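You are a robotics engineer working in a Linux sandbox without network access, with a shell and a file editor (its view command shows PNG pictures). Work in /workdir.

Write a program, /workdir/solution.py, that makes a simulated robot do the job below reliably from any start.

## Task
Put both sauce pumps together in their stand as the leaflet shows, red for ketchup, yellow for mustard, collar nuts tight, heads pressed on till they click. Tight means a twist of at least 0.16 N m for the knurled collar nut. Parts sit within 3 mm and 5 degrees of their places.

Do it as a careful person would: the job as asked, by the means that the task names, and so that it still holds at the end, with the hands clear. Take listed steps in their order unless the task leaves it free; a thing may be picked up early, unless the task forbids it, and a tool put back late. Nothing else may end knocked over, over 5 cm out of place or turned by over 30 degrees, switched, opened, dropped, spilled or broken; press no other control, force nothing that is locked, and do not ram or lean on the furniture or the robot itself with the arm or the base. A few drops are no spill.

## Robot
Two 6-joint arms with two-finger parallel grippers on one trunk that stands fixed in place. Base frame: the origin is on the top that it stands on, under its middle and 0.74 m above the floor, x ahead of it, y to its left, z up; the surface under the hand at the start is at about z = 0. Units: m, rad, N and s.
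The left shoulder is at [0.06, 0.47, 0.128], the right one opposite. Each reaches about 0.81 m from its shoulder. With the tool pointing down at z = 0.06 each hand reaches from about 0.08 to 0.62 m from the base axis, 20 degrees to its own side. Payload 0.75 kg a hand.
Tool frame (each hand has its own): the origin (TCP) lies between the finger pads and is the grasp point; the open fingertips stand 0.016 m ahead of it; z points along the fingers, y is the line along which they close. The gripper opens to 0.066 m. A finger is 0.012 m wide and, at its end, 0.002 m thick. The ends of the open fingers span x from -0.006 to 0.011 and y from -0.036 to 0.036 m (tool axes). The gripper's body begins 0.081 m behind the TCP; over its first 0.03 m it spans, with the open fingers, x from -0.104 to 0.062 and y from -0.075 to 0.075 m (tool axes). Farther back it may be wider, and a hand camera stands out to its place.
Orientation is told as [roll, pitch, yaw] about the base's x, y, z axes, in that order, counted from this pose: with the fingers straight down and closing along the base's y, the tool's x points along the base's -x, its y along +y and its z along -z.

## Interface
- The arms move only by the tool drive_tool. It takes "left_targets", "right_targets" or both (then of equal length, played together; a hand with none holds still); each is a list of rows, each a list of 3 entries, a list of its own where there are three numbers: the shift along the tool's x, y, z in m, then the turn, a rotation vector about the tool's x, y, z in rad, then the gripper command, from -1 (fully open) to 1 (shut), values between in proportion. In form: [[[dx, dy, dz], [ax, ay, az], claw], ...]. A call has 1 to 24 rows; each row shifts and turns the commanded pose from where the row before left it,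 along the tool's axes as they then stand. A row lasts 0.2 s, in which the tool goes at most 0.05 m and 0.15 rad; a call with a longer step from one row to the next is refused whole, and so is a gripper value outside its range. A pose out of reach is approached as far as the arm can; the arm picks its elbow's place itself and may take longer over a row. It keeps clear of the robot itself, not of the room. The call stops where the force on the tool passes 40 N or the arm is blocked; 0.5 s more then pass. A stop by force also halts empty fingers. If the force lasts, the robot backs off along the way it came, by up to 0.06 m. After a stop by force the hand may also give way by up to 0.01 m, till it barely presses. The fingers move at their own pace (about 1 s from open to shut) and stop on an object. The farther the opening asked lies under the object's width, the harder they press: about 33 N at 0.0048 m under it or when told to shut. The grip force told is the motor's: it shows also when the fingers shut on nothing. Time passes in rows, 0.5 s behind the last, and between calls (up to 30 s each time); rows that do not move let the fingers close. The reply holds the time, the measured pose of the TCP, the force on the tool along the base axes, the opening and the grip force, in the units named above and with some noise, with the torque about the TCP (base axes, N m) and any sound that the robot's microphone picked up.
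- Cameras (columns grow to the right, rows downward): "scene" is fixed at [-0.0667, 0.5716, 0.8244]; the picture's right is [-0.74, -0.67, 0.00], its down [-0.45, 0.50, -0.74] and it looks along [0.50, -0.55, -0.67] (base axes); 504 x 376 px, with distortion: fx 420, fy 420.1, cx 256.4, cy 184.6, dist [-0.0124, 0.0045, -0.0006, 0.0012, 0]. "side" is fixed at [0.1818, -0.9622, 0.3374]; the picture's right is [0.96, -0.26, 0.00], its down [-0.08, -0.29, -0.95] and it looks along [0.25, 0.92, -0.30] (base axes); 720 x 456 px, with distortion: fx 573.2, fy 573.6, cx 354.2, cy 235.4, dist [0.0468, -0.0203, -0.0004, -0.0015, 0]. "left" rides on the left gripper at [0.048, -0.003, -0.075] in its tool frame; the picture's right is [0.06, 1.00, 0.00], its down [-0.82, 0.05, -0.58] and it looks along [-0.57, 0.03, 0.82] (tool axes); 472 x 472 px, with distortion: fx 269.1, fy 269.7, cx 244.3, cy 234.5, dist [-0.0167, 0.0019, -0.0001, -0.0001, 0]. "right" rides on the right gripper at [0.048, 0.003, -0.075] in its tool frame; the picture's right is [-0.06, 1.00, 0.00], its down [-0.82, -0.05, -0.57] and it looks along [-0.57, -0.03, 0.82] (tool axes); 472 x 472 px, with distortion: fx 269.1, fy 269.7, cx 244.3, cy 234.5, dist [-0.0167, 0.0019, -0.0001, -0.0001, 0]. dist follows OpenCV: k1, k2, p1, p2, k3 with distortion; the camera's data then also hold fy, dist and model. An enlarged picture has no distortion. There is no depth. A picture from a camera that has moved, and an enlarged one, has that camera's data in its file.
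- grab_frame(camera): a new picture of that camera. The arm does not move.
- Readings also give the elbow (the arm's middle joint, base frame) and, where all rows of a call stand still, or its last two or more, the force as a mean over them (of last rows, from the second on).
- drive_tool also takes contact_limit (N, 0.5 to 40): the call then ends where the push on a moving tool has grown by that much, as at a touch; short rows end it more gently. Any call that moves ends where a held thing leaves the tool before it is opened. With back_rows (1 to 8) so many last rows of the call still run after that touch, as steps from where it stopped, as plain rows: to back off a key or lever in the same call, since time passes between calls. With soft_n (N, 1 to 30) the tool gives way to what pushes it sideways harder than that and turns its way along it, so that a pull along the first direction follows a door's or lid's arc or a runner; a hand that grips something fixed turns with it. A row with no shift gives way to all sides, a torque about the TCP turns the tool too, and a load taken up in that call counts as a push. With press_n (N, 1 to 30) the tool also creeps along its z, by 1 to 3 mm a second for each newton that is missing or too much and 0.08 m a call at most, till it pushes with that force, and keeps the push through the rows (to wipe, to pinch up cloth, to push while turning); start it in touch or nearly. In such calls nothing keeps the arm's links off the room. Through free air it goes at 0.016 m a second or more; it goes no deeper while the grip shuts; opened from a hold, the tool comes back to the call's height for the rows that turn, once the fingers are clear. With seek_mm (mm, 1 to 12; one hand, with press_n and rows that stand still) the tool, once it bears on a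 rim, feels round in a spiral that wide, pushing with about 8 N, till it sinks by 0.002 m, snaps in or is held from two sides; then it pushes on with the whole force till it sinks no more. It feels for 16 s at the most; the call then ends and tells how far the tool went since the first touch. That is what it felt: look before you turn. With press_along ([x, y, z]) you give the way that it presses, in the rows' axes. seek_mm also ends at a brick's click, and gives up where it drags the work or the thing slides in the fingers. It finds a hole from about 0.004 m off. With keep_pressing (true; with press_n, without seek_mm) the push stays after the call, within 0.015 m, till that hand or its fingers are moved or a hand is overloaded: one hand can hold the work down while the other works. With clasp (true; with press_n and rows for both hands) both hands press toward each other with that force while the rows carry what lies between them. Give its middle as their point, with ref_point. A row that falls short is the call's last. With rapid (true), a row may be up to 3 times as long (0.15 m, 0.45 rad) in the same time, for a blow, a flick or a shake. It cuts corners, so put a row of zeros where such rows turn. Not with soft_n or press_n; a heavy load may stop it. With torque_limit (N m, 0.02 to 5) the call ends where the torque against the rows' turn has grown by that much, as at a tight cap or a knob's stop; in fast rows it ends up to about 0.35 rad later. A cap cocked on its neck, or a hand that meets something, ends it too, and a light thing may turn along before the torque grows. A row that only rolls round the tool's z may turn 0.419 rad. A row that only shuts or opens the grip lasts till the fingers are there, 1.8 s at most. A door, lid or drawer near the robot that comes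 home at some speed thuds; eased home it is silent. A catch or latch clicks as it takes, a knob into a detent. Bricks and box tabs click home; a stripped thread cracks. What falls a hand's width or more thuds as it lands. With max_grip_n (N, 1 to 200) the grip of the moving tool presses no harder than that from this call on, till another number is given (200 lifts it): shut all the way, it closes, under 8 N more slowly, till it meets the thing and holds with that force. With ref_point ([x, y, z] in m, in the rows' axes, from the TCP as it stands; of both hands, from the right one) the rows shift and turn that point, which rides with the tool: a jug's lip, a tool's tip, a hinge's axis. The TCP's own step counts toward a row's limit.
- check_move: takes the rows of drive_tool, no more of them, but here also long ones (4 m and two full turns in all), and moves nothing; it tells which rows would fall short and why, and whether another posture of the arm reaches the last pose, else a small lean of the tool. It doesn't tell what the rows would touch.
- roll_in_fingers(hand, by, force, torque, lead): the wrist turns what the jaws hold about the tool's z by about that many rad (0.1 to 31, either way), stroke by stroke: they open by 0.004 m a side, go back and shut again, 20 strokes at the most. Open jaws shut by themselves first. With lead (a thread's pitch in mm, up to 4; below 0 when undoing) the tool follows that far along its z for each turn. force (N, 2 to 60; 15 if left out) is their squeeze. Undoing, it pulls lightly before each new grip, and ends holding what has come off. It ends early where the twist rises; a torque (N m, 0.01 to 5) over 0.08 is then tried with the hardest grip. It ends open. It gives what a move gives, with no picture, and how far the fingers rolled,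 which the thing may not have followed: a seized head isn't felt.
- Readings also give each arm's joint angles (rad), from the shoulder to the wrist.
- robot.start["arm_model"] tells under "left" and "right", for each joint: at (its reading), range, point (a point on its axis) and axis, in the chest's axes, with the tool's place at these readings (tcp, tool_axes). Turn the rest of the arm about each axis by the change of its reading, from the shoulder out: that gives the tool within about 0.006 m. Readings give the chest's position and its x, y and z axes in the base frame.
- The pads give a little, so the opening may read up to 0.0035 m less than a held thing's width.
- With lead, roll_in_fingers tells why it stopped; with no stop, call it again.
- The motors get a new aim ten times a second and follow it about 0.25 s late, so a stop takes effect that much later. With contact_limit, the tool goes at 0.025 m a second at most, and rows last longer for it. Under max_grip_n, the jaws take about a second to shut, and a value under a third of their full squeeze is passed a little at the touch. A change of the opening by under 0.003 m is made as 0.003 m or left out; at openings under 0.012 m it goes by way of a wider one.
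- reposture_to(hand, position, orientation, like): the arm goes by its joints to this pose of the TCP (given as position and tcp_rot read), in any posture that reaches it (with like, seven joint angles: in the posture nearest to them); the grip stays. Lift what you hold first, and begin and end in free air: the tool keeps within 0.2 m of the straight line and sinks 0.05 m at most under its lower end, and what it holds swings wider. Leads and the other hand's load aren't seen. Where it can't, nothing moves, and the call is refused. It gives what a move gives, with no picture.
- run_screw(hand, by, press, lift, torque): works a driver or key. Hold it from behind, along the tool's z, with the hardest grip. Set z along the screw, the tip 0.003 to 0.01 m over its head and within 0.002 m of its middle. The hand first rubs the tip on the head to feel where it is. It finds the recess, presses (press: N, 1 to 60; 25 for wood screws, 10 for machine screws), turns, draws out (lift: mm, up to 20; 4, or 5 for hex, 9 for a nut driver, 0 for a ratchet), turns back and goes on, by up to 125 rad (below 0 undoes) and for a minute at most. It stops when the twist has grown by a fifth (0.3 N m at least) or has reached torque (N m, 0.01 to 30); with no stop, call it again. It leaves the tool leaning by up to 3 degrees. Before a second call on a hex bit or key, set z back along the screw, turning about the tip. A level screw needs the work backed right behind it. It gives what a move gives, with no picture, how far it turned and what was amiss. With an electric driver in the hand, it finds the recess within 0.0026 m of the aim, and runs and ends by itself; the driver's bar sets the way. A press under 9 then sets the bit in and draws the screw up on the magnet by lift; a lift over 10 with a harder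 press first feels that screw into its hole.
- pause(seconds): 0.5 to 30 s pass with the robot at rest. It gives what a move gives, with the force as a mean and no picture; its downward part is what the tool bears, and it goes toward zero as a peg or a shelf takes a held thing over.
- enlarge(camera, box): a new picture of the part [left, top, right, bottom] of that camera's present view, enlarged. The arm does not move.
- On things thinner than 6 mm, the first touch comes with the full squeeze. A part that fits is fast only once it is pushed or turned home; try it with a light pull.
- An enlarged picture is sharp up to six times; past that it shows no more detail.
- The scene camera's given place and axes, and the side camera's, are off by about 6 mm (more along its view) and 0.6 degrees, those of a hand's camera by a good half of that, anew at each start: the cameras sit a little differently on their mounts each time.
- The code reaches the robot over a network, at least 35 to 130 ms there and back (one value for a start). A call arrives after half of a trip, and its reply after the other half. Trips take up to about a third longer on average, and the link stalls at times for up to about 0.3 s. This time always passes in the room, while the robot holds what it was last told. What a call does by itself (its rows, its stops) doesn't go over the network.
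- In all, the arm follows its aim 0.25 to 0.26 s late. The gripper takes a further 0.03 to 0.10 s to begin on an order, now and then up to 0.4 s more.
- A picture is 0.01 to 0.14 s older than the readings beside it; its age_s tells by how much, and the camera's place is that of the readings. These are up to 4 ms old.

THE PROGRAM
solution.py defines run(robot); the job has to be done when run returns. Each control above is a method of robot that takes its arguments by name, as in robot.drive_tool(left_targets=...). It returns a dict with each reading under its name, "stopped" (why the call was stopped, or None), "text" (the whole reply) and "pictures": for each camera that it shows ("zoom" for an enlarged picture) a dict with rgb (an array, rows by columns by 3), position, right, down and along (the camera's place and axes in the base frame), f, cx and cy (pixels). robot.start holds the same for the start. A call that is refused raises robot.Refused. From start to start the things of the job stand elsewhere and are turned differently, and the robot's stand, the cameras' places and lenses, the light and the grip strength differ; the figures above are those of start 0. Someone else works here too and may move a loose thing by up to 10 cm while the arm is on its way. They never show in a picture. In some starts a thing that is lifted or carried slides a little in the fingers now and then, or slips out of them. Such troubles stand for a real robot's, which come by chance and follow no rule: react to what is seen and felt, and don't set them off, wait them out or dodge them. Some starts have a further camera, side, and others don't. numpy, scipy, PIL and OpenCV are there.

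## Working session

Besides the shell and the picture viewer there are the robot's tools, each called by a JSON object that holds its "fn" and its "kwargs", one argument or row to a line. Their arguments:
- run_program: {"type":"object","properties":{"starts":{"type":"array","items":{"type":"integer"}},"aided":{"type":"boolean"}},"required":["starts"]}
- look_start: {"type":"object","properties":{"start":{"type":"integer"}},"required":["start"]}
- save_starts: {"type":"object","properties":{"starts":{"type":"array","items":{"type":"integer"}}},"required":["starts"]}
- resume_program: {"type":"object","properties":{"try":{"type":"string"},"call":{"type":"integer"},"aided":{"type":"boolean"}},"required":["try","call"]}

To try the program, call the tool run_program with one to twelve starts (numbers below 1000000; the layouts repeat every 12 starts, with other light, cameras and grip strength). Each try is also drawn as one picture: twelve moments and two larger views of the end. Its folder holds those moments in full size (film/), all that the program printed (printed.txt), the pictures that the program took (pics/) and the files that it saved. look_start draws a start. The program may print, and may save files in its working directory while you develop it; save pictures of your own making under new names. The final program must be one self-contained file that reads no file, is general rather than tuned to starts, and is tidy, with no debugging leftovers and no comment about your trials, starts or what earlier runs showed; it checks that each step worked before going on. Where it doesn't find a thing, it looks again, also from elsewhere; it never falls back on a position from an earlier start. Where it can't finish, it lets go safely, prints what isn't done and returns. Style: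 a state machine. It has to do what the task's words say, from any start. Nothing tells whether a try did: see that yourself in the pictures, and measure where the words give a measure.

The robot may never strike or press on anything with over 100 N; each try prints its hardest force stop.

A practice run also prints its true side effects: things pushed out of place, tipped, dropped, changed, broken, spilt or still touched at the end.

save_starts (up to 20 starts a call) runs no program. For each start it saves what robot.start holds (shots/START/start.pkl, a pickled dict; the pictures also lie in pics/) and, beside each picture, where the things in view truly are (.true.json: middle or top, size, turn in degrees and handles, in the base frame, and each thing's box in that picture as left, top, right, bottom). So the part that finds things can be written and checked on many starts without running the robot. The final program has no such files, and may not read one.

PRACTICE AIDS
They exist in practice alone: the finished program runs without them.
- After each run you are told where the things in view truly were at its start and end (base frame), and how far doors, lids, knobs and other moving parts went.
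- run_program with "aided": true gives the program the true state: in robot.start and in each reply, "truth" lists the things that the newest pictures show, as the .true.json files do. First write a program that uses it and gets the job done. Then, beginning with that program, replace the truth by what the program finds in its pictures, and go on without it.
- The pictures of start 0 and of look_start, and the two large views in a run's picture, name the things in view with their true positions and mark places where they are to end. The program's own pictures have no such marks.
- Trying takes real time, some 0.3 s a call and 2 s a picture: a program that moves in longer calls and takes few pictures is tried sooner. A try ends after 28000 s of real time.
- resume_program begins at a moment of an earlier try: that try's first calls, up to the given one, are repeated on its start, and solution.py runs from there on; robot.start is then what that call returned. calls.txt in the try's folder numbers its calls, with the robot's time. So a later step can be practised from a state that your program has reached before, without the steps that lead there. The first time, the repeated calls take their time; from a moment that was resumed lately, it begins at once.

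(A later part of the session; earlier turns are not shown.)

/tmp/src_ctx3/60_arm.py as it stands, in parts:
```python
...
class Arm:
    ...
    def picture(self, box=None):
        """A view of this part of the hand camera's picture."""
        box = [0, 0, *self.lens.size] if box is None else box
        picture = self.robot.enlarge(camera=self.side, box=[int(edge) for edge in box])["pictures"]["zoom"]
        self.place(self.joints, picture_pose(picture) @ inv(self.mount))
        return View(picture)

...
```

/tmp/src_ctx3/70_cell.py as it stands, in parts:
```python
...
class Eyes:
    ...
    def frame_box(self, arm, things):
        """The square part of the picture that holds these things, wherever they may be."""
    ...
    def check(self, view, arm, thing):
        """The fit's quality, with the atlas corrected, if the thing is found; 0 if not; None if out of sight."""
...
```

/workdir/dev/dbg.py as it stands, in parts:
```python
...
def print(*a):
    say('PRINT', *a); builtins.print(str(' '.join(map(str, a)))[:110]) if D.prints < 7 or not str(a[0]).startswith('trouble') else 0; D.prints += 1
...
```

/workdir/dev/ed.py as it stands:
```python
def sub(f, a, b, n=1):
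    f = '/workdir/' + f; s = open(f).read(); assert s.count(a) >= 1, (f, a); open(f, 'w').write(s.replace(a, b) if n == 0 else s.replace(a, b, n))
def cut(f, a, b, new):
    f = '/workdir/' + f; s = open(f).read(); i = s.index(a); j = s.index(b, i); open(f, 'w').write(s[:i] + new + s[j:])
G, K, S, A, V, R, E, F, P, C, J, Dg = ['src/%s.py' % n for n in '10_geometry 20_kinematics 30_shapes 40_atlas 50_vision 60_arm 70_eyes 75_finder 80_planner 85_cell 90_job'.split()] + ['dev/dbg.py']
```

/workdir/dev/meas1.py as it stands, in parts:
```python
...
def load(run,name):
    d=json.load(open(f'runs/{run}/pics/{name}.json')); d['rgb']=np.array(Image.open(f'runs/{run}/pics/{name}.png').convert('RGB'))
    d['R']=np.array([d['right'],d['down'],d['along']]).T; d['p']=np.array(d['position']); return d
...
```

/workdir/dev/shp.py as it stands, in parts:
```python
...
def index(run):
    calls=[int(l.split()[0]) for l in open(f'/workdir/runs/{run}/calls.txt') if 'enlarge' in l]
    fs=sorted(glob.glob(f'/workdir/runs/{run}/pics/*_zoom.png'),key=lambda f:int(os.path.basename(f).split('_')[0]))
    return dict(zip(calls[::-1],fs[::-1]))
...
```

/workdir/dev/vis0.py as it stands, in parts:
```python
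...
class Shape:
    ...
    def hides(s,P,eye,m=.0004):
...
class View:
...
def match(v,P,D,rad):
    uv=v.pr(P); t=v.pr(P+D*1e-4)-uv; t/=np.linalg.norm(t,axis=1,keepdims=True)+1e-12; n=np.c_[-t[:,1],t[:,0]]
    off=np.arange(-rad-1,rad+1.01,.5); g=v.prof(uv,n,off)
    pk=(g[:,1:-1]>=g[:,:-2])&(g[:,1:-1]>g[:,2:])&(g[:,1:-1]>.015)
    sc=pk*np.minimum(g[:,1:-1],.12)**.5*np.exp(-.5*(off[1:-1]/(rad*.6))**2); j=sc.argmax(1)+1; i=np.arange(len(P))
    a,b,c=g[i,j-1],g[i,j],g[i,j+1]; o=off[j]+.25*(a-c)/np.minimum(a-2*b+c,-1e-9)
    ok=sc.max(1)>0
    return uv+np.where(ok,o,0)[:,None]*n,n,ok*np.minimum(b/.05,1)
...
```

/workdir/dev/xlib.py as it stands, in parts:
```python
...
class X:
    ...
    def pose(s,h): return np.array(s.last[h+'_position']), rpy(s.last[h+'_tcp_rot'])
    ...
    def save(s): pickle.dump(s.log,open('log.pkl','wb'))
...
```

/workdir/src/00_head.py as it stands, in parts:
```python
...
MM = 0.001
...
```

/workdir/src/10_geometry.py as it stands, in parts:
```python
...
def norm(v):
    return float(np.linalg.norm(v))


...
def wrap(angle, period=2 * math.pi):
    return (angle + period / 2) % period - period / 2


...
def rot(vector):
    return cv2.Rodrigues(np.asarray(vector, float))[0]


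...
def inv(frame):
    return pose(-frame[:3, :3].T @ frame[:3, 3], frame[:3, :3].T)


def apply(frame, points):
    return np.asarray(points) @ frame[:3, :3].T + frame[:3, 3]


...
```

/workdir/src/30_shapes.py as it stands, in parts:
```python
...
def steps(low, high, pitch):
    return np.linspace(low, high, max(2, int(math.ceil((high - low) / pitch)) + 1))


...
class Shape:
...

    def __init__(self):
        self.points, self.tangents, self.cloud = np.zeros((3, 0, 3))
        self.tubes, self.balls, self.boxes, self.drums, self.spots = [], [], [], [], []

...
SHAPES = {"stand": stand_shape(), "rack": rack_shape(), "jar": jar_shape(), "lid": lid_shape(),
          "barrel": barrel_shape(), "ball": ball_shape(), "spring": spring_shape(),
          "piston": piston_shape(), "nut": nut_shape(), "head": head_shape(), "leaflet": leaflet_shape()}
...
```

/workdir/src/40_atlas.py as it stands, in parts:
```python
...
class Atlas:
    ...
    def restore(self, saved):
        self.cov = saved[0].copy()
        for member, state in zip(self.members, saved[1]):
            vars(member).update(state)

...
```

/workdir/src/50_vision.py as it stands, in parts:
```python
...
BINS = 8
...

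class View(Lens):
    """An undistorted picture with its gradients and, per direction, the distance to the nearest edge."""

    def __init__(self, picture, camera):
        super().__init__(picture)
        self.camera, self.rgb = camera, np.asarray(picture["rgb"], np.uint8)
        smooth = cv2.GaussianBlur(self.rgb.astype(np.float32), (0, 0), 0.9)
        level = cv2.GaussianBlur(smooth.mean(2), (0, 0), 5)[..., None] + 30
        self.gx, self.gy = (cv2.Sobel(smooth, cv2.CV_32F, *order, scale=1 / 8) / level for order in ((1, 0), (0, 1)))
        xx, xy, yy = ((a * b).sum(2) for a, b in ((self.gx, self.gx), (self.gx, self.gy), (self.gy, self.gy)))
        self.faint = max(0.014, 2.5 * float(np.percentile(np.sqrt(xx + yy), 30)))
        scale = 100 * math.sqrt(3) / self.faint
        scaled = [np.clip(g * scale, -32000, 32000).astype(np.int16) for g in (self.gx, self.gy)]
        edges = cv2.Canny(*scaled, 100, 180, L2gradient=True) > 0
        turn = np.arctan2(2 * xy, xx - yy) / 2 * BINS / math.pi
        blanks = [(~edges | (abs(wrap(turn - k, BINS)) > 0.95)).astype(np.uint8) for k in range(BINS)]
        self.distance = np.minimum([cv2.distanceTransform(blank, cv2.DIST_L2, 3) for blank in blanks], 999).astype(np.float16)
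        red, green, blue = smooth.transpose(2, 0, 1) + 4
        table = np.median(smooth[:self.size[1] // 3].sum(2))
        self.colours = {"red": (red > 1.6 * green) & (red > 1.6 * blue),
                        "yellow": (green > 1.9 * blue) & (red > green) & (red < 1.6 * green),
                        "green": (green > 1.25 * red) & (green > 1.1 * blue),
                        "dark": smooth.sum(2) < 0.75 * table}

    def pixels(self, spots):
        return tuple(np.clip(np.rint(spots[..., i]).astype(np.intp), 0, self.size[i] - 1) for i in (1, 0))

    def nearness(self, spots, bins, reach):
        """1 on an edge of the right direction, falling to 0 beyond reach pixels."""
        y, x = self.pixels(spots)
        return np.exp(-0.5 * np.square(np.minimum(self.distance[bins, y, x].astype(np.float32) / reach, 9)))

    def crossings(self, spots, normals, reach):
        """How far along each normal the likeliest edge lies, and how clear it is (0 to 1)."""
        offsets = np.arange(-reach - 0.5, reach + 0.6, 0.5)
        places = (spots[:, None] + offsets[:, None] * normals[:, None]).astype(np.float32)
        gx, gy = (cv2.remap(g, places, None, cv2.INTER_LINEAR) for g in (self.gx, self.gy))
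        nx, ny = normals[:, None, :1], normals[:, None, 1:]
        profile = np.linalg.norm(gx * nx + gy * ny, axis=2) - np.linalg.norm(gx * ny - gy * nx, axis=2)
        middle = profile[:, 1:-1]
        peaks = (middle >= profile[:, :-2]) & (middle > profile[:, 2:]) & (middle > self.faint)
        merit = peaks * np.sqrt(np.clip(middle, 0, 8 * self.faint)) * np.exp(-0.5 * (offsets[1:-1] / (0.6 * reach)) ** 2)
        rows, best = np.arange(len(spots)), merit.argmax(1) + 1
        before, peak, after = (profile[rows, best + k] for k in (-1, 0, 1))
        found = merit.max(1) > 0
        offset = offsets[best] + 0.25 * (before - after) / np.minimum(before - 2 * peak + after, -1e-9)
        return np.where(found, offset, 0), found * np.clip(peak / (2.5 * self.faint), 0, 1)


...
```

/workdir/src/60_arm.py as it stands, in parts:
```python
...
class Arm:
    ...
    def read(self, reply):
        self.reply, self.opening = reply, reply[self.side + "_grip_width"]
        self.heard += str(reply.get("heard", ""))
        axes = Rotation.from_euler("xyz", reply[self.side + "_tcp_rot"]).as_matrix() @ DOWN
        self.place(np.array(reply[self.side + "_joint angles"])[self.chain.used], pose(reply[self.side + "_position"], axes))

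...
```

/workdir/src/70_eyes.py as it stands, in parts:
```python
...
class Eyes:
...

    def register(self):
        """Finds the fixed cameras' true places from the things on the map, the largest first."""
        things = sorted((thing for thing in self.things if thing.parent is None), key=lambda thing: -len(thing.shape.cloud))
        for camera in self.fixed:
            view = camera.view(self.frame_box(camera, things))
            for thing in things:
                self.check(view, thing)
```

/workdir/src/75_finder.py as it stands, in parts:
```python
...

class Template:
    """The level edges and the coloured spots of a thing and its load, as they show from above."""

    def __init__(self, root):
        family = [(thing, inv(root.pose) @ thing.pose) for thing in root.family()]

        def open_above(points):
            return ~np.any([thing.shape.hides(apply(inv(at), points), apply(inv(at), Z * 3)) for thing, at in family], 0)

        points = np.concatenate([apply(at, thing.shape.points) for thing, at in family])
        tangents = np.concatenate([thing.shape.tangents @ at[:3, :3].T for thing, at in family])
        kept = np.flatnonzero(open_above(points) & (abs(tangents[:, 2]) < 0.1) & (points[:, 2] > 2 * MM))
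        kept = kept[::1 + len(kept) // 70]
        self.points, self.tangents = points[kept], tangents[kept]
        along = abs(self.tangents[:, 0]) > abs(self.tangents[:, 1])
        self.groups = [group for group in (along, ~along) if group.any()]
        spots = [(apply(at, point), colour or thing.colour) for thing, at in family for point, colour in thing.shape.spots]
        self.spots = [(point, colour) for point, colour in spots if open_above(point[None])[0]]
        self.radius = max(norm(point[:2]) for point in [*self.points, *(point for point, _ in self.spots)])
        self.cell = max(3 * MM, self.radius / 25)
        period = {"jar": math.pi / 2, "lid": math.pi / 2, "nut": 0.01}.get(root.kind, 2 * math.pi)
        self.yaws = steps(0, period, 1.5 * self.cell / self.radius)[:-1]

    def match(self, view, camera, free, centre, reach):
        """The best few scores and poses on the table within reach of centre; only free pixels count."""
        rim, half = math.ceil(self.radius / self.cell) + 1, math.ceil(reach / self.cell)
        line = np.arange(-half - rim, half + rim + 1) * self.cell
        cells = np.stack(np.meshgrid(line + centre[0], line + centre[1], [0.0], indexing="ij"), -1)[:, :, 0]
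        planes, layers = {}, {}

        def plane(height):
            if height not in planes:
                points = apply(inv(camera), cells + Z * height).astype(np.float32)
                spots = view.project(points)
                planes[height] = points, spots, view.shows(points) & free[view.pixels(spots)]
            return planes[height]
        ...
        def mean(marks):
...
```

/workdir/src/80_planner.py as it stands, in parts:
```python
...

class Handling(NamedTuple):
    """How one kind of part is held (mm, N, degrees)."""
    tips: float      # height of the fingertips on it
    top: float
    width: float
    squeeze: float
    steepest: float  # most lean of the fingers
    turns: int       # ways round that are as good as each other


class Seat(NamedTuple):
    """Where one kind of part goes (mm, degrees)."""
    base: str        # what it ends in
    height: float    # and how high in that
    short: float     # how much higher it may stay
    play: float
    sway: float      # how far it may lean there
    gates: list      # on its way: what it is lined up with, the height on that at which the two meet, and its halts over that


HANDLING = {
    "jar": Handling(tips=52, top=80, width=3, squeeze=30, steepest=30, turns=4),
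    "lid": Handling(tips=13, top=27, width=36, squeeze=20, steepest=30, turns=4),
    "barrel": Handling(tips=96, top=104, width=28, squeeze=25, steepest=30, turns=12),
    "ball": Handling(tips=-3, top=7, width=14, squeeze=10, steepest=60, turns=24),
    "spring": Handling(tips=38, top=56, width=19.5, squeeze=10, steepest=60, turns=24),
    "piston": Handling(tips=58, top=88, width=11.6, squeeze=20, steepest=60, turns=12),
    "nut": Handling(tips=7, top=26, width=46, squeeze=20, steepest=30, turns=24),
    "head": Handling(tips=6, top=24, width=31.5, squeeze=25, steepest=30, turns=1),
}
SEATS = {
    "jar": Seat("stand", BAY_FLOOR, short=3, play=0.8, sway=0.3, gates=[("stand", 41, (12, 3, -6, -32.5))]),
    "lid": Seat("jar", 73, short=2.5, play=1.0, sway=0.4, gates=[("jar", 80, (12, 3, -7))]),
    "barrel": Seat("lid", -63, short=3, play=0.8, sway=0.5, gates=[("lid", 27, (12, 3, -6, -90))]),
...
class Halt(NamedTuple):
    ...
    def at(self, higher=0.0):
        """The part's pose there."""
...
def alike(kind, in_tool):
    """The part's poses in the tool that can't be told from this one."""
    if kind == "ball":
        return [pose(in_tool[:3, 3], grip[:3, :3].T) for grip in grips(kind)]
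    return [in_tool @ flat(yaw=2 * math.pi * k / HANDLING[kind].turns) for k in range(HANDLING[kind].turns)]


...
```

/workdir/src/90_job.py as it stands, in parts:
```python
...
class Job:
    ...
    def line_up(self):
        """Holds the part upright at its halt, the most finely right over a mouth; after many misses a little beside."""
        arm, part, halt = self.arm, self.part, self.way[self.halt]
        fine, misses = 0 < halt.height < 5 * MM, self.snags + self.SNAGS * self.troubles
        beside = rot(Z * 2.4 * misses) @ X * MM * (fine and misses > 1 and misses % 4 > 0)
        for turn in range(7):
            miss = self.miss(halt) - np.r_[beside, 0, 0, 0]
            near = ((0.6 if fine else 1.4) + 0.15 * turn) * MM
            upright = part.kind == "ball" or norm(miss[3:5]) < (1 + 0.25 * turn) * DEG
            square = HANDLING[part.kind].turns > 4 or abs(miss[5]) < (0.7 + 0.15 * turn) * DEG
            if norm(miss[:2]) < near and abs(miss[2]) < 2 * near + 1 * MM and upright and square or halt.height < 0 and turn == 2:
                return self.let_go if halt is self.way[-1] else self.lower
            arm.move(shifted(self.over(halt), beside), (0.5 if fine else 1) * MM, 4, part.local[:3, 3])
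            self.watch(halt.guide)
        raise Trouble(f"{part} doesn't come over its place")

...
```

View /workdir/v/a.png

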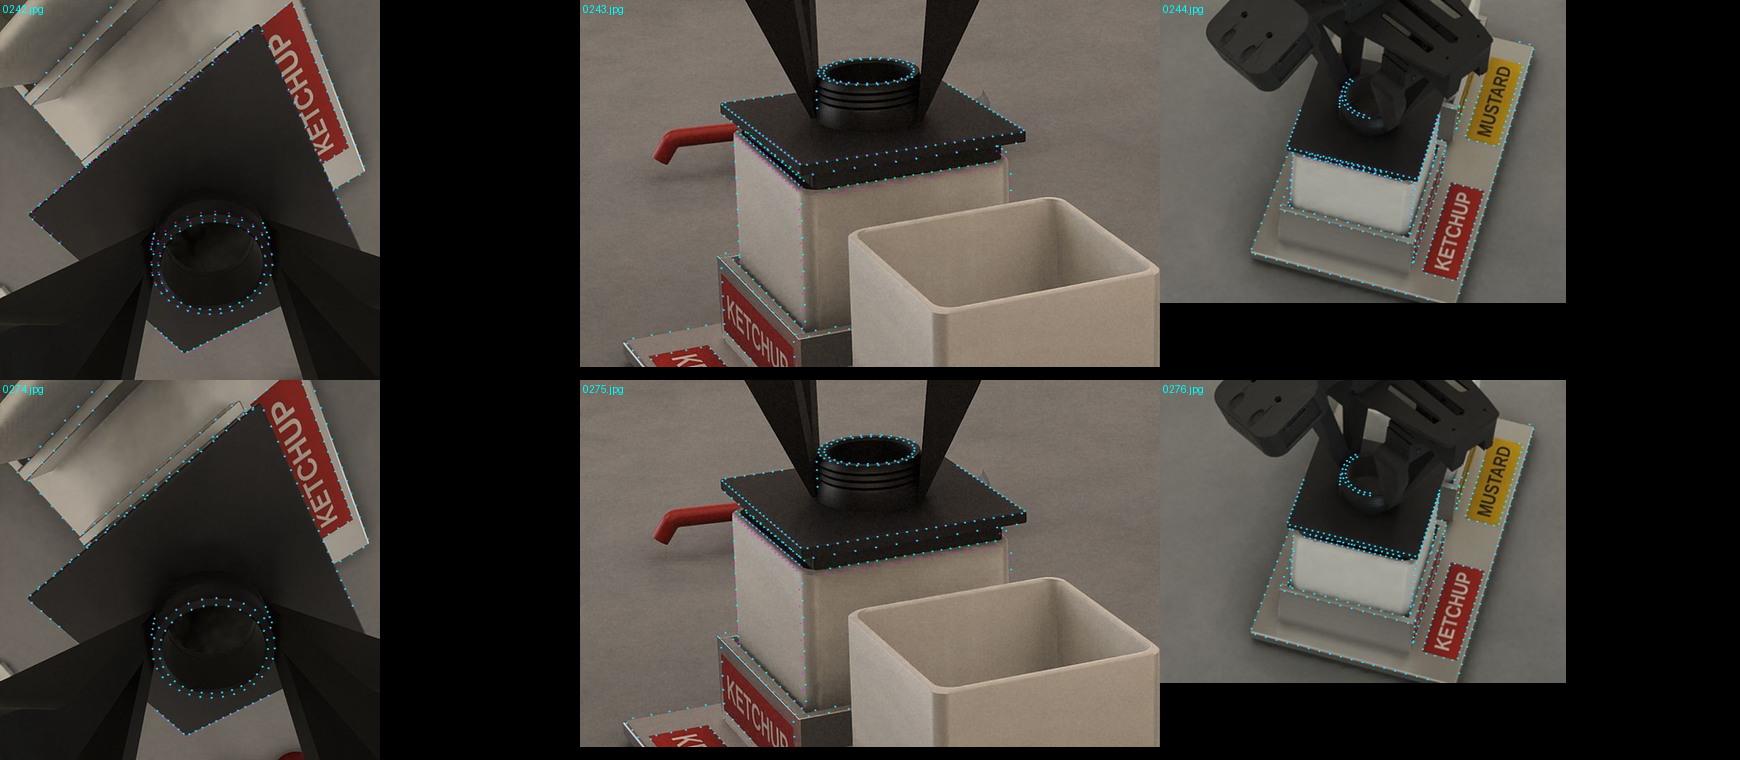

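```bash
cd /workdir; cat > dev/seg.sh <<'EOF'
#!/bin/bash
# seg.sh run start-regex end-regex drop-regex
awk "/$2/{f=1} f&&/$3/{exit} f" /workdir/runs/$1/log.txt | grep -Ev "$4" | sed "s/  */ /g; s/the //g; s/ pump's//g; s/ t[0-9]* real[0-9]* cpu[0-9]*//; s/STATE //; s/\[ /[/g; s/\. / /g; s/\.\]/]/g; s/ \]/]/g" | cut -c1-125
EOF
chmod +x dev/seg.sh; dev/seg.sh 025_start13 'STATE line_up.*red pump.s piston h3' 'STATE reach.*yellow' 'fit c|LOOK|STATE (lower|choose)' | head -90
```

```text
line_up c976 red piston h3 inhand [2.3 0.5 1.5 -0.6 0.2 -0.3] lean 0.5 miss [-0.4 1.8 1.7] tilt 40
 c977 r drive1 [0.4 -1.8 -1.6] miss [-0.3 0.3 0.5] F [3.7 4.5 1.6] w 10.6
 c978 r drive1 [0.6 -0.2 -0.5] miss [-0.7 0.8 -0.5] F [2 3.3 2.2] w 10.6
 c979 r drive1 [0.6 -1 0.5] miss [-1.2 0.2 -1.1] F [0.9 1.5 -1.9] w 10.6
 c980 r drive1 [1.5 0.2 1.1] miss [-0 -0 1.7] F [-2.6 -2.9 -3.4] w 10.6
 c984 r drive1 [-0.5 -0.2 -2.6] miss [1.1 -1.2 -0] F [1.1 1.2 2.9] w 10.6
 c985 r drive1 [-1.8 1.8 -2.7] miss [1.7 -1.1 1] F [0.8 0.1 1.8] w 10.6
 c986 r drive1 [-2.4 1.2 -3.7] miss [1.9 -0.8 1.3] F [0 0.3 1.8] w 10.6
 c987 r drive1 [-2.3 0.7 -4] miss [1.4 -0.3 1.6] F [0.8 1.6 5.2] w 10.6
 c988 r drive1 [0 0 0] miss [0 -0 0] F [-2.3 -2.9 2.3] w 10.6
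line_up c991 red piston h-6 inhand [2.6 0.3 1.3 -0.6 0.6 -0.6] lean 0.6 miss [0.1 0.1 1.1] tilt 40
 c992 r drive1 [-0.3 -0.4 -9.6] miss [1.3 1.7 7.5] F [0.2 -0.7 7.5] w 10.6
 c993 r drive1 [0 0 0] miss [0 0.1 0] F [-2.9 -4.6 -0.4] w 10.6
back_off c996 red piston h-6 inhand [3.8 0.1 0.5 -0.5 2 -0.9] lean 1.4 miss [1.1 1 -1.2] tilt 41
wring c996 red piston 
 c997 r drive1 [-2.3 -2.9 -5] miss [1.3 1 4.8] F [3.7 7.1 3] w 10.6
 c998 r drive1 [-1.9 -2.2 -4.9] miss [1.3 0.8 4.7] F [3.3 5.4 3.1] w 10.6
 c999 r drive1 [-1.5 -1.4 -4.9] miss [1.2 1.1 4.6] F [2.5 2.7 2.3] w 10.6
 c1000 r drive1 [-1.1 -1.6 -4.9] miss [1 1.3 4.7] F [-0.2 -0.5 4.1] w 10.6
 c1001 r drive1 [-0.8 -1.6 -4.9] miss [0.8 0.4 3.8] F [-1.2 0 3.3] w 10.6
 c1002 r drive1 [-0.1 -0.3 -4.9] miss [1.3 0.9 4.6] F [-5.4 -3.7 1.6] w 10.6
 c1003 r drive1 [-1.2 -1.2 -4.9] miss [1.7 1.3 4.9] F [-3.8 -2.7 0.8] w 10.6
 c1004 r drive1 [-2 -1.6 -4.9] miss [2.2 0.5 5.2] F [-1.4 0.9 1] w 10.6
 c1005 r drive1 [-2.4 -0.4 -4.9] miss [1.2 0.1 4.5] F [-4.4 -2.2 -0.3] w 10.6
 c1006 r drive1 [-0.2 0.2 -4.9] miss [1.2 0.2 4.9] F [-5.1 -1.7 -0.5] w 10.6
 c1007 r drive1 [-0.7 -0.1 -5] miss [2.2 1 4.8] F [-5.3 -2.6 0.1] w 10.6
 c1008 r drive1 [-2.3 -1.7 -4.9] miss [1.1 0.4 4.9] F [-4 -2.5 -1.1] w 10.6
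 c1009 r drive1 [-0.2 -0.4 -4.9] miss [1.2 1.1 5] F [-5.4 -2.9 -0.9] w 10.6
 c1010 r drive1 [-0.6 -1.5 -4.9] miss [0.8 0.5 4.6] F [-5.3 -2.1 -0.3] w 10.6
 c1011 r drive1 [-0.3 -0.2 -4.9] miss [0.7 -0.2 4.9] F [-5.4 -2.6 1] w 10.6
 c1012 r drive1 [-0.2 0.6 -4.9] miss [1.1 0.4 4.9] F [-5 -3.4 -0.5] w 10.6
 c1013 r drive1 [-1 -0.3 -4.9] miss [0.7 -0 4.9] F [-4.7 -2.1 0.1] w 10.6
 c1014 r drive1 [-0.3 0.4 -5] miss [0.9 -0.2 4.9] F [-5.3 -2.6 0.7] w 10.6
 c1015 r drive1 [-0.8 0.4 -4.9] miss [1.8 0 4.8] F [-7.2 -2.9 0.9] w 10.6
 c1016 r drive1 [-1.9 -0.2 -4.9] miss [1.1 -0.1 4.9] F [-5.5 -3.4 -1] w 10.6
 c1020 r drive1 [0.1 0.6 -8.3] miss [0.3 -0.7 8.1] F [1 -0.9 5.2] w 10.6
 c1021 r drive1 [-0 0 0.1] miss [0.4 -0.3 1.4] F [2.2 0 0.1] w 10.6
back_off c1024 red piston h-6 inhand [4.8 0.3 -0.4 -7.3 3.2 -8.1] lean 1.7 miss [0.5 -0.2 -4] tilt 45
wring c1024 red piston 
 c1025 r drive1 [-1.2 2.7 -4.7] miss [1.3 -0.7 3.7] F [6.6 3.2 1.3] w 10.6
 c1026 r drive1 [-2.3 0.1 -4.8] miss [1.7 -0.2 4.7] F [6.4 3.4 2.4] w 10.6
 c1027 r drive1 [-2.8 -0.3 -4.9] miss [1.4 -0.2 4.8] F [7.4 3.5 1.9] w 10.6
 c1028 r drive1 [-2 0.1 -4.9] miss [1.2 -0.6 5.1] F [6.9 2.9 2.3] w 10.6
 c1029 r drive1 [-1.6 0.6 -4.9] miss [1.4 -0.6 4.9] F [6.4 3.1 1.9] w 10.6
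 c1030 r drive1 [-1.9 0.6 -4.9] miss [1.1 -0.7 4.7] F [5.3 3.3 0.4] w 10.6
 c1031 r drive1 [-1.4 0.9 -4.9] miss [1.3 -0.4 4.8] F [5.6 3 2.3] w 10.6
 c1032 r drive1 [-1.7 0.4 -4.9] miss [1.5 -0.5 4.9] F [5.6 2.3 2.4] w 10.6
 c1033 r drive1 [-2 0.4 -4.9] miss [1.5 0.1 5] F [5 2.2 2.1] w 10.6
 c1034 r drive1 [-2 -0.1 -4.9] miss [2 0.1 4.9] F [6.7 3 1.7] w 10.6
 c1035 r drive1 [-2.5 -0.1 -4.9] miss [2.6 0.5 4.5] F [5.4 1.1 1.9] w 10.6
 c1036 r drive1 [-3.5 -0.6 -4.9] miss [1.9 0.2 5] F [6.2 3.7 1.8] w 10.6
 c1037 r drive1 [-2.1 0 -4.9] miss [1.6 -0.4 4.7] F [2.6 2.4 0.1] w 10.6
 c1038 r drive1 [-1.9 0.9 -4.9] miss [1.8 -0.4 5.1] F [6.2 4 2.3] w 10.6
 c1039 r drive1 [-1.9 0.8 -4.9] miss [1.9 0.5 4.7] F [4.1 2 3.9] w 10.6
 c1040 r drive1 [-2.4 -0.4 -4.9] miss [1.5 -0.5 4.9] F [1.6 1 2.6] w 10.6
 c1041 r drive1 [-1.6 1.1 -4.9] miss [1.5 -0.7 4.5] F [-1.3 -2.4 4.8] w 10.6
 c1042 r drive1 [-1.5 1.3 -4.9] miss [1.8 0.2 4.5] F [-0.8 -2.3 4] w 10.6
 c1043 r drive1 [-2.2 -0.1 -5] miss [1.7 0.3 5] F [-2.4 -3.8 3.6] w 10.6
 c1044 r drive1 [-2 -0.1 -4.9] miss [2.4 1.1 4.6] F [-4.4 -5.4 0.7] w 10.6
 c1048 r drive1 [0.3 0.8 -7.7] miss [1.3 1 7.2] F [-5.5 -5.7 5.6] w 10.6
 c1049 r drive1 [-0 -0 0] miss [0.1 -0 0.1] F [-2.8 -4.5 -0.2] w 10.6
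back_off c1052 red piston h-6 inhand [6.7 -0.4 -3.2 -0.2 4.8 -0.7] lean 1.5 miss [0.3 -0.1 -6.8] tilt 43
let_go c1052 red piston h-6 inhand [6.7 -0.4 -3.2 -0.2 4.8 -0.7] lean 1.5 miss [0.3 -0.1 -6.8] tilt 43
 c1054 r drive4 [-0.1 -0.1 50.3] miss [-0.2 0.1 0.9] F [1.2 0.7 -4.6] w 22.7
verify c1054 red piston 
 RESULT red piston [0.4 0.1 91.7] lean 1.7
 TRUTH red piston [398 -127 154] yaw -103.0 tilt 2 | mine [396.7 -133.4 110.8] yaw -73.6 lean 1.5 stand [-73.0]
PRINT trouble: red piston doesn't sit right
recover c1057 red piston 
 c1060 r drive2 [-0 -0.1 30.1] miss [0.1 0.1 1.9] F [0 0.6 -4] w 31.7
reach c1060 red piston right tilt 8 az 46 -> red barrel
 c1062 r drive2 [4.1 2.1 -36.8] miss [0.7 0.1 1.8] F [-5.9 -5.7 -3.9] w 31.7
 c1065 r drive2 [-0.6 -0 -16.1] miss [0.6 -0.3 -1.8] F [6.9 6.4 3.1] w 31.7
 c1067 r drive3 [-1 0.2 -30.6] miss [0.2 0.5 0.8] F [6.2 6.6 2] w 31.7
grasp c1068 red piston 
wring c1069 red piston 
 c1070 r drive1 [-1 -2.1 -4.9] miss [0.6 0.7 4.8] F [6 6.4 5.5] w 10.8
 c1071 r drive1 [-1.3 -1.1 -4.9] miss [-0.3 -0.3 4.9] F [-3.3 -3.6 0.1] w 10.8
 c1072 r drive1 [0.6 0.7 -5] miss [0.1 -0.4 4.7] F [-3.6 -4.2 2.6] w 10.8
 c1073 r drive1 [-0.1 0.6 -5] miss [0.9 0.4 4.9] F [-2.1 -2.7 5.6] w 10.8
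 c1074 r drive1 [-1.3 -0.9 -5] miss [1.4 0.5 4.3] F [1.1 0.7 6] w 10.8
 c1075 r drive1 [-1.9 -0.8 -5] miss [0.1 -0.5 0.4] F [-0.7 -0.8 1.5] w 10.8
 c1076 r drive1 [0.8 1.1 -5] miss [-1.1 -1.4 0.2] F [0.7 0.6 2.4] w 10.8
 c1077 r drive1 [2.3 2.3 -5] miss [-0.9 -1.1 1.2] F [-0.4 -1.6 2] w 10.8
 c1078 r drive1 [1.2 1.3 -5] miss [-0.7 -0.3 0.5] F [0.6 0.2 1.6] w 10.8
 c1079 r drive1 [0.7 -0 -5] miss [-0.8 -0.2 1.5] F [0.2 0.9 2.6] w 10.8
 c1080 r drive1 [0.9 -0 -5] miss [-1 -0.2 3] F [0.5 -0.3 3.1] w 10.8
 c1081 r drive1 [1.1 0 -5] miss [-1.2 -1.2 -0.7] F [-1.3 -2.8 0] w 10.8
 c1085 r drive1 [-0.6 0.2 -0.8] miss [-0.4 -0.4 -0.2] F [-0.3 -1.2 -0.7] w 10.8
 c1086 r drive1 [0.8 0.9 -1.9] miss [0.2 -0 1.7] F [1.1 1.7 3.9] w 10.8
```

```bash
cd /workdir && for s in 12 13 18 19 20 22; do echo -n "$s: "; grep "TRUTH" runs/025_start$s/log.txt | grep "barrel\|piston" | sed 's/.*TRUTH \([a-z]*\) \([a-z]*\) .*\] yaw \([-0-9]*\).* tilt \([0-9]*\).* yaw \([-0-9]*\).*/\2 \3(\5)/' | tr '\n' ' '; echo; done; dev/seg.sh 025_start19 'STATE back_off.*red pump.s piston' 'STATE reach.*yellow' 'fit c|LOOK|STATE (lower|choose)' | awk 'NR<=24' | cut -c1-110
```

```text
12: barrel -114(-84) barrel -114(-84) barrel -59(-84) piston -116(-84) piston -54(-84) 
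13: barrel -102(-62) barrel -144(-73) barrel -40(-73) piston -103(-73) piston -132(-73) piston -43(-72) 
18: barrel -122(-93) barrel -121(-92) barrel -63(-91) piston -93(-92) piston -62(-92) 
19: barrel -132(-85) barrel 167(-85) barrel -55(-85) piston -80(-85) piston -85(-85) 
20: barrel -117(-87) barrel -146(-87) barrel -57(-87) piston -86(-87) piston -58(-87) 
22: barrel -106(-76) barrel -107(-75) barrel -46(-75) piston -76(-76) piston -47(-75) 
back_off c756 red piston h-6 inhand [5.5 -0.2 -1.7 0.1 5.1 -0.2] lean 3.1 miss [0.1 0.5 0.9] tilt 22
wring c756 red piston 
 c757 r drive1 [-1.9 -4.1 -5] miss [0.7 0.4 4.8] F [4.3 5 4.2] w 10.8
 c758 r drive1 [-1.7 -0.7 -5] miss [1.8 0.8 4.8] F [2.1 3.1 7.9] w 10.8
 c759 r drive1 [-3.1 -1.2 -5] miss [3.1 1 4.8] F [2.9 1.6 7.2] w 10.6
 c760 r drive1 [-4.4 -1.4 -5] miss [3.4 1.5 5.1] F [2 1.5 6.1] w 10.8
 c761 r drive1 [-4.2 -1.8 -5] miss [3.1 0.6 4.6] F [1.1 0.2 7.4] w 10.8
 c762 r drive1 [-3.3 -0.1 -5] miss [2.4 -0.4 4.7] F [0 -3.3 6.6] w 10.8
 c763 r drive1 [-2.4 1.3 -5] miss [2.9 0 5] F [-2.1 -5.1 3.4] w 10.8
 c764 r drive1 [-2.9 0.3 -5] miss [2.3 0.1 4.8] F [-1.5 -4.7 3.5] w 10.8
 c765 r drive1 [-2.3 0.1 -5] miss [2.6 0.2 5] F [-0.8 -4.6 2.8] w 10.8
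 c766 r drive1 [-2.6 -0.1 -5] miss [2.3 0.1 4.8] F [-0.7 -4.3 0.9] w 10.8
 c767 r drive1 [-2.3 0.2 -5] miss [3 0.4 5.1] F [0.3 -2 3.4] w 10.8
 c768 r drive1 [-3.3 -0.4 -5] miss [3.2 0.6 4.8] F [-0.6 -5.2 2.6] w 10.8
 c769 r drive1 [-3.4 -0.4 -5] miss [3.3 0.3 5] F [-0.5 -5.7 1.7] w 10.8
 c770 r drive1 [-3.3 -0.1 -5] miss [3.1 0.2 5] F [-1 -6.1 3.5] w 10.8
 c771 r drive1 [-3.1 0.2 -5] miss [3.5 0.1 5] F [-0.8 -5.6 3.6] w 10.8
 c772 r drive1 [-3.5 0.1 -5] miss [3.6 -0.4 4.9] F [-0.5 -5.8 1.9] w 10.8
 c773 r drive1 [-3.6 0.9 -5] miss [3.1 -0.9 5] F [0.1 -5.6 3] w 10.8
 c774 r drive1 [-3.1 1.5 -5] miss [3.2 -1 4.9] F [-0.2 -4 3.6] w 10.8
 c775 r drive1 [-3.2 1.4 -5] miss [3.3 -1.3 4.9] F [0.2 -5.3 2.5] w 10.8
 c776 r drive1 [-3.2 1.8 -5] miss [3.2 -1.4 5] F [-1.1 -7 2.7] w 10.8
 c780 r drive1 [-0.3 -0.7 -9.1] miss [0.3 0.8 7.2] F [0.7 3.2 13.4] w 10.8
 c781 r drive1 [-0 -0 0] miss [-0.2 -0.8 0] F [-0.7 -1.2 0.9] w 10.8
```

```bash
cd /workdir && for s in 15 16 17 21 23; do tail -1 runs/025_start$s/log.txt | cut -c1-80; done; python3 - <<'EOF'
import pickle,glob
print([(n,'side' in pickle.load(open(f'/workdir/shots/{n}/start.pkl','rb'))['pictures']) for n in range(12)])
import re,numpy as np
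# in-hand jumps between successive states, without touch
for f in sorted(glob.glob('/workdir/runs/02[15]_start*/log.txt')):
    last=None; out=[]
    for l in open(f):
        m=re.match(r"STATE (\w+) c(\d+) .*the (\w+) pump's (\w+) h(\S+) inhand \[([^\]]*)\]",l)
        if l.startswith('STATE grasp'): last=np.zeros(6); fresh=True
        if m and last is not None:
            v=np.array(m[6].split(),float)
            if m[1] in('carry','line_up') and (m[1]=='carry' or float(m[5])>0) and (np.linalg.norm((v-last)[:3])>(4 if fresh else 2.5) or np.linalg.norm((v-last)[3:])>4.5 and m[4]!='ball'): out.append('%s%s@%s %.0fmm %.0fdeg'%(m[3][0],m[4],m[1][:2],np.linalg.norm((v-last)[:3]),np.linalg.norm((v-last)[3:])))
            last=v; fresh=False
    print(f.split('/')[3],out)
EOF
```

```text
STATE reach c111 t156 real1264 cpu124 the yellow pump's jar right tilt 0 az 84 -
    c48 r drive1 [  5.8 -28.2  -0.9] miss [-0.4  0.1 -0.2] F [0.6 1.  1.4] w 66.
   fit c54 sc x1.2 yhead     n98 q0.91 b0 s1.4 [ 0.8 -1.1  1.1 -0.  -0.1 -0.2]
STATE lower c84 t140 real1263 cpu119 the red pump's jar 
    c58 l drive1 [108.7 425.8 -24.4] miss [ 1.1  4.8 -5. ] F [4.5 2.8 2.7] w 66.
[(0, True), (1, True), (2, True), (3, True), (4, True), (5, True), (6, True), (7, True), (8, True), (9, True), (10, True), (11, True)]
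021_start10 []
021_start11 ['rpiston@ca 5mm 2deg', 'rpiston@li 17mm 15deg', 'rpiston@li 10mm 9deg', 'rpiston@li 15mm 13deg', 'ypiston@li 25mm 22deg']
021_start6 ['ylid@li 2mm 6deg', 'rball@ca 4mm 0deg', 'rpiston@li 12mm 11deg']
021_start7 ['rspring@li 7mm 2deg', 'yspring@li 8mm 1deg', 'ypiston@ca 18mm 2deg']
021_start8 ['rjar@ca 5mm 1deg', 'rball@ca 5mm 0deg']
021_start9 ['rpiston@li 2mm 5deg', 'rpiston@li 21mm 18deg', 'ypiston@ca 13mm 6deg']
025_start12 []
025_start13 ['rjar@ca 7mm 3deg', 'rjar@ca 9mm 2deg', 'rjar@ca 6mm 2deg', 'rjar@li 6mm 2deg', 'rspring@li 6mm 1deg', 'yspring@ca 3mm 3deg', 'yspring@li 3mm 6deg', 'yspring@ca 3mm 12deg']
025_start14 []
025_start15 []
025_start16 []
025_start17 []
025_start18 ['rnut@ca 5mm 1deg']
025_start19 ['yspring@li 3mm 3deg']
025_start20 ['yspring@li 4mm 1deg', 'rpiston@ca 5mm 1deg']
025_start21 []
025_start22 ['yjar@li 5mm 0deg']
025_start23 []
```

```bash
cd /workdir && cp -r src bak/src_025 && cat > /tmp/e.py <<'EOF'
exec(open('/workdir/dev/ed.py').read())
# ---- leaner views
cut(V, 'class View(Lens):', '        red, green, blue = smooth', '''class View(Lens):
    """An undistorted picture with its gradients and, per direction, the distance to the nearest edge in half pixels."""

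    FAINT = 173  # the gradients are scaled so that this is the faintest edge that counts

    def __init__(self, picture, camera):
        super().__init__(picture)
        self.camera, self.rgb = camera, np.asarray(picture["rgb"], np.uint8)
        smooth = cv2.GaussianBlur(self.rgb.astype(np.float32), (0, 0), 0.9)
        level = cv2.GaussianBlur(smooth.mean(2), (0, 0), 5)[..., None] + 30
        gx, gy = (cv2.Sobel(smooth, cv2.CV_32F, *order, scale=1 / 8) / level for order in ((1, 0), (0, 1)))
        xx, xy, yy = ((a * b).sum(2) for a, b in ((gx, gx), (gx, gy), (gy, gy)))
        scale = self.FAINT / max(0.014, 2.5 * float(np.percentile(np.sqrt(xx + yy), 30)))
        self.gradients = [np.clip(g * scale, -32000, 32000).astype(np.int16) for g in (gx, gy)]
        edges = cv2.Canny(*self.gradients, 100, 180, L2gradient=True) > 0
        turn = np.arctan2(2 * xy, xx - yy) / 2 * BINS / math.pi
        blanks = [(~edges | (abs(wrap(turn - k, BINS)) > 0.95)).astype(np.uint8) for k in range(BINS)]
        self.distance = np.array([cv2.convertScaleAbs(cv2.distanceTransform(blank, cv2.DIST_L2, 3), alpha=2) for blank in blanks])
''')
sub(V, "self.distance[bins, y, x].astype(np.float32) / reach, 9)", "self.distance[bins, y, x].astype(np.float32) / (2 * reach), 9)")
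sub(V, "cv2.remap(g, places, None, cv2.INTER_LINEAR) for g in (self.gx, self.gy))", "cv2.remap(g, places, None, cv2.INTER_LINEAR) / self.FAINT for g in self.gradients)")
sub(V, "(middle > self.faint)", "(middle > 1)")
sub(V, "np.clip(middle, 0, 8 * self.faint)", "np.clip(middle, 0, 8)")
sub(V, "peak / (2.5 * self.faint)", "peak / 2.5")
# ---- registration
s = open('/workdir/' + E).read()
s = s[:s.index('    def register(self)')] + '''    def register(self, things):
        """Finds the fixed cameras' true places from these things, each of the first few in turn leading; else does without."""
        for camera in list(self.fixed):
            view, before = camera.view(self.frame_box(camera, things)), self.atlas.save()
            quality, best = 0.55, before
            for lead in range(4):
                votes = [self.check(view, thing) for thing in things[lead:] + things[:lead]]
                votes = [vote for vote in votes if vote is not None]
                if len(votes) > 2 and np.mean(votes) > quality + 0.02:
                    quality, best = np.mean(votes), self.atlas.save()
                self.atlas.restore(before)
            self.atlas.restore(best)
            if best is before:
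                self.fixed.remove(camera)
'''
open('/workdir/' + E, 'w').write(s)
# ---- symmetry belongs to the shape
sub(S, '''    def __init__(self):
        self.points, self.tangents, self.cloud = np.zeros((3, 0, 3))
''', '''    def __init__(self, turns=1):
        """turns: in how many ways round its axis it is the same."""
        self.turns = turns
        self.points, self.tangents, self.cloud = np.zeros((3, 0, 3))
''')
for k, n in dict(jar=4, lid=4, barrel=12, ball=24, spring=24, piston=12, nut=24).items():
    sub(S, 'def %s_shape():\n    shape = Shape()' % k, 'def %s_shape():\n    shape = Shape(turns=%d)' % (k, n))
cut(P, 'class Handling', 'class Seat', '''class Handling(NamedTuple):
    """How one kind of part is held (mm, N, degrees)."""
    tips: float      # height of the fingertips on it
    top: float
    width: float
    squeeze: float
    steepest: float  # most lean of the fingers


''')
cut(P, 'HANDLING = {', 'SEATS = {', '''HANDLING = {
    "jar": Handling(tips=52, top=80, width=3, squeeze=30, steepest=30),
    "lid": Handling(tips=13, top=27, width=36, squeeze=20, steepest=30),
    "barrel": Handling(tips=97, top=104, width=28, squeeze=25, steepest=60),
    "ball": Handling(tips=-3, top=7, width=14, squeeze=10, steepest=60),
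    "spring": Handling(tips=38, top=56, width=19.5, squeeze=10, steepest=60),
    "piston": Handling(tips=58, top=88, width=11.6, squeeze=20, steepest=60),
    "nut": Handling(tips=7, top=26, width=46, squeeze=20, steepest=50),
    "head": Handling(tips=6, top=24, width=31.5, squeeze=25, steepest=50),
}
''')
sub(P, 'gates=[("jar", 80, (12, 3, -7))]', 'gates=[("jar", 78.5, (12, 3, -5.5))]')
sub(P, "k / HANDLING[kind].turns) for k in range(HANDLING[kind].turns)]", "k / SHAPES[kind].turns) for k in range(SHAPES[kind].turns)]")
sub(J, "HANDLING[part.kind].turns > 4", "part.shape.turns > 4")
EOF
python3 /tmp/e.py && grep -h "STATE carry.*barrel" runs/025_start*/log.txt | sed 's/.*inhand//' | cut -c1-60 | head -30 | awk '{printf "%s | ", $0; if (NR%2==0) print ""}' | sed 's/  */ /g'; grep -h "drive" runs/025_start{12,18,20,22}/log.txt | awk '{print $NF}' | sort -n | awk '$1>22&&$1<29' | uniq -c | tr '\n' ' ' | sed 's/  */ /g'
```

```text
 [ 0.6 0.1 -2.5 0. -0. 0. ] lean 0.2 miss [257.6 174.4 | [-2.3 0.1 -2.4 -0.1 -0.9 0. ] lean 0.3 miss [-130.2 108. | 
 [-0.5 -0.5 -1.6 0.3 -0.4 0.1] lean 0.4 miss [ 110.7 -289. | [-2.2 -0.7 -1.4 0.6 -0.4 -0.1] lean 0.8 miss [208.8 157.6 | 
 [-0.8 -0.9 -1.7 0.6 -0.4 0. ] lean 0.4 miss [-123.2 130. | [ 1.3 -1.1 -2.5 0.8 0.2 0.1] lean 0.5 miss [ 125.1 -297. | 
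 [-1.9 0.4 -0.4 -0.2 -0.3 0. ] lean 0.7 miss [209.2 84. | [-0.5 -0.2 -2.8 0.2 -0.4 0.2] lean 0.3 miss [-39.3 151.1 | 
 [-0.4 0.3 -0.5 -0.1 -0.1 -0.1] lean 0.6 miss [ 149. -135. | [ 0. -0.5 -2.5 0.4 -0.9 0.1] lean 0.7 miss [246.7 73.9 | 
 [-0.7 0.4 -1.2 -0.3 -0.2 -0.5] lean 0.2 miss [-81.7 123.2 | [-0.8 -0.8 0.1 0.4 -0.2 0.3] lean 0.7 miss [ 166. -178. | 
 [ 0.1 -0.5 0. 0.4 -0.2 0.3] lean 0.2 miss [187.9 160. | [-0.8 0.3 -0.3 -0.2 -0.3 0.1] lean 0.3 miss [-132.1 94. | 
 [-1.7 -0.3 -0.9 0.2 -0.5 0. ] lean 0.3 miss [ 86.9 -236. | [ 0.2 -0.4 -0.6 0.3 0. -0.2] lean 0.4 miss [253.8 54.1 | 
 [ 0.2 -0.1 0.8 0.1 0. 0.1] lean 0.1 miss [-49.2 128. | [-0.7 -0.6 -1.2 0.4 -0.2 0.1] lean 0.6 miss [ 205.7 -240. | 
 4 22.6 1 22.7 5 22.8 4 22.9 8 23.1 8 23.2 6 23.3 6 23.4 5 23.5 1 24.7 9 24.8 62 26.5 37 26.6 20 27.1 27 27.3 80 27.4 
```

```bash
cd /workdir && cat > /tmp/e.py <<'EOF'
exec(open('/workdir/dev/ed.py').read())
cut(F, 'class Template:', '    def match(self', '''class Template:
    """The edges and the coloured spots that a thing and its load show from above, when it leans by tilt and lies so high."""

    ABOVE = np.array([0.001, 0, 3])

    def __init__(self, root, tilt=0 * Z, height=0.0):
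        self.stance = pose(Z * (height - (root.shape.cloud @ rot(tilt)[2]).min()), rot(tilt))
        family = [(thing, self.stance @ inv(root.pose) @ thing.pose) for thing in root.family()]

        def open_above(points):
            return ~np.any([thing.shape.hides(apply(inv(at), points), apply(inv(at), self.ABOVE)) for thing, at in family], 0)

        edges = [(at, *thing.shape.edges(apply(inv(at), self.ABOVE))) for thing, at in family]
        points = np.concatenate([apply(at, points) for at, points, _ in edges])
        tangents = np.concatenate([tangents @ at[:3, :3].T for at, _, tangents in edges])
        kept = np.flatnonzero(open_above(points) & (abs(tangents[:, 2]) < 0.8) & (points[:, 2] > height + 2 * MM))
        kept = kept[::1 + len(kept) // 70]
        self.points, self.tangents = points[kept], tangents[kept]
        along = abs(self.tangents[:, 0]) > abs(self.tangents[:, 1])
        self.groups = [group for group in (along, ~along) if group.any()]
        spots = [(apply(at, point), colour or thing.colour) for thing, at in family for point, colour in thing.shape.spots]
        self.spots = [(point, colour) for point, colour in spots if open_above(point[None])[0]]
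        self.radius = max(norm(point[:2]) for point in [*self.points, *(point for point, _ in self.spots)])
        self.cell = max(3 * MM, self.radius / 25)
        period = 2 * math.pi / (1 if norm(tilt) else root.shape.turns)
        self.yaws = steps(0, period, 1.5 * self.cell / self.radius)[:-1]

''')
EOF
python3 /tmp/e.py; grep -n "" src/75_finder.py | sed -n 36,40p | cut -c1-80
```

```text
36:
37:    def match(self, view, camera, free, centre, reach):
38:        """The best few scores and poses on the table within reach of centre;
39:        rim, half = math.ceil(self.radius / self.cell) + 1, math.ceil(reach /
40:        line = np.arange(-half - rim, half + rim + 1) * self.cell
```

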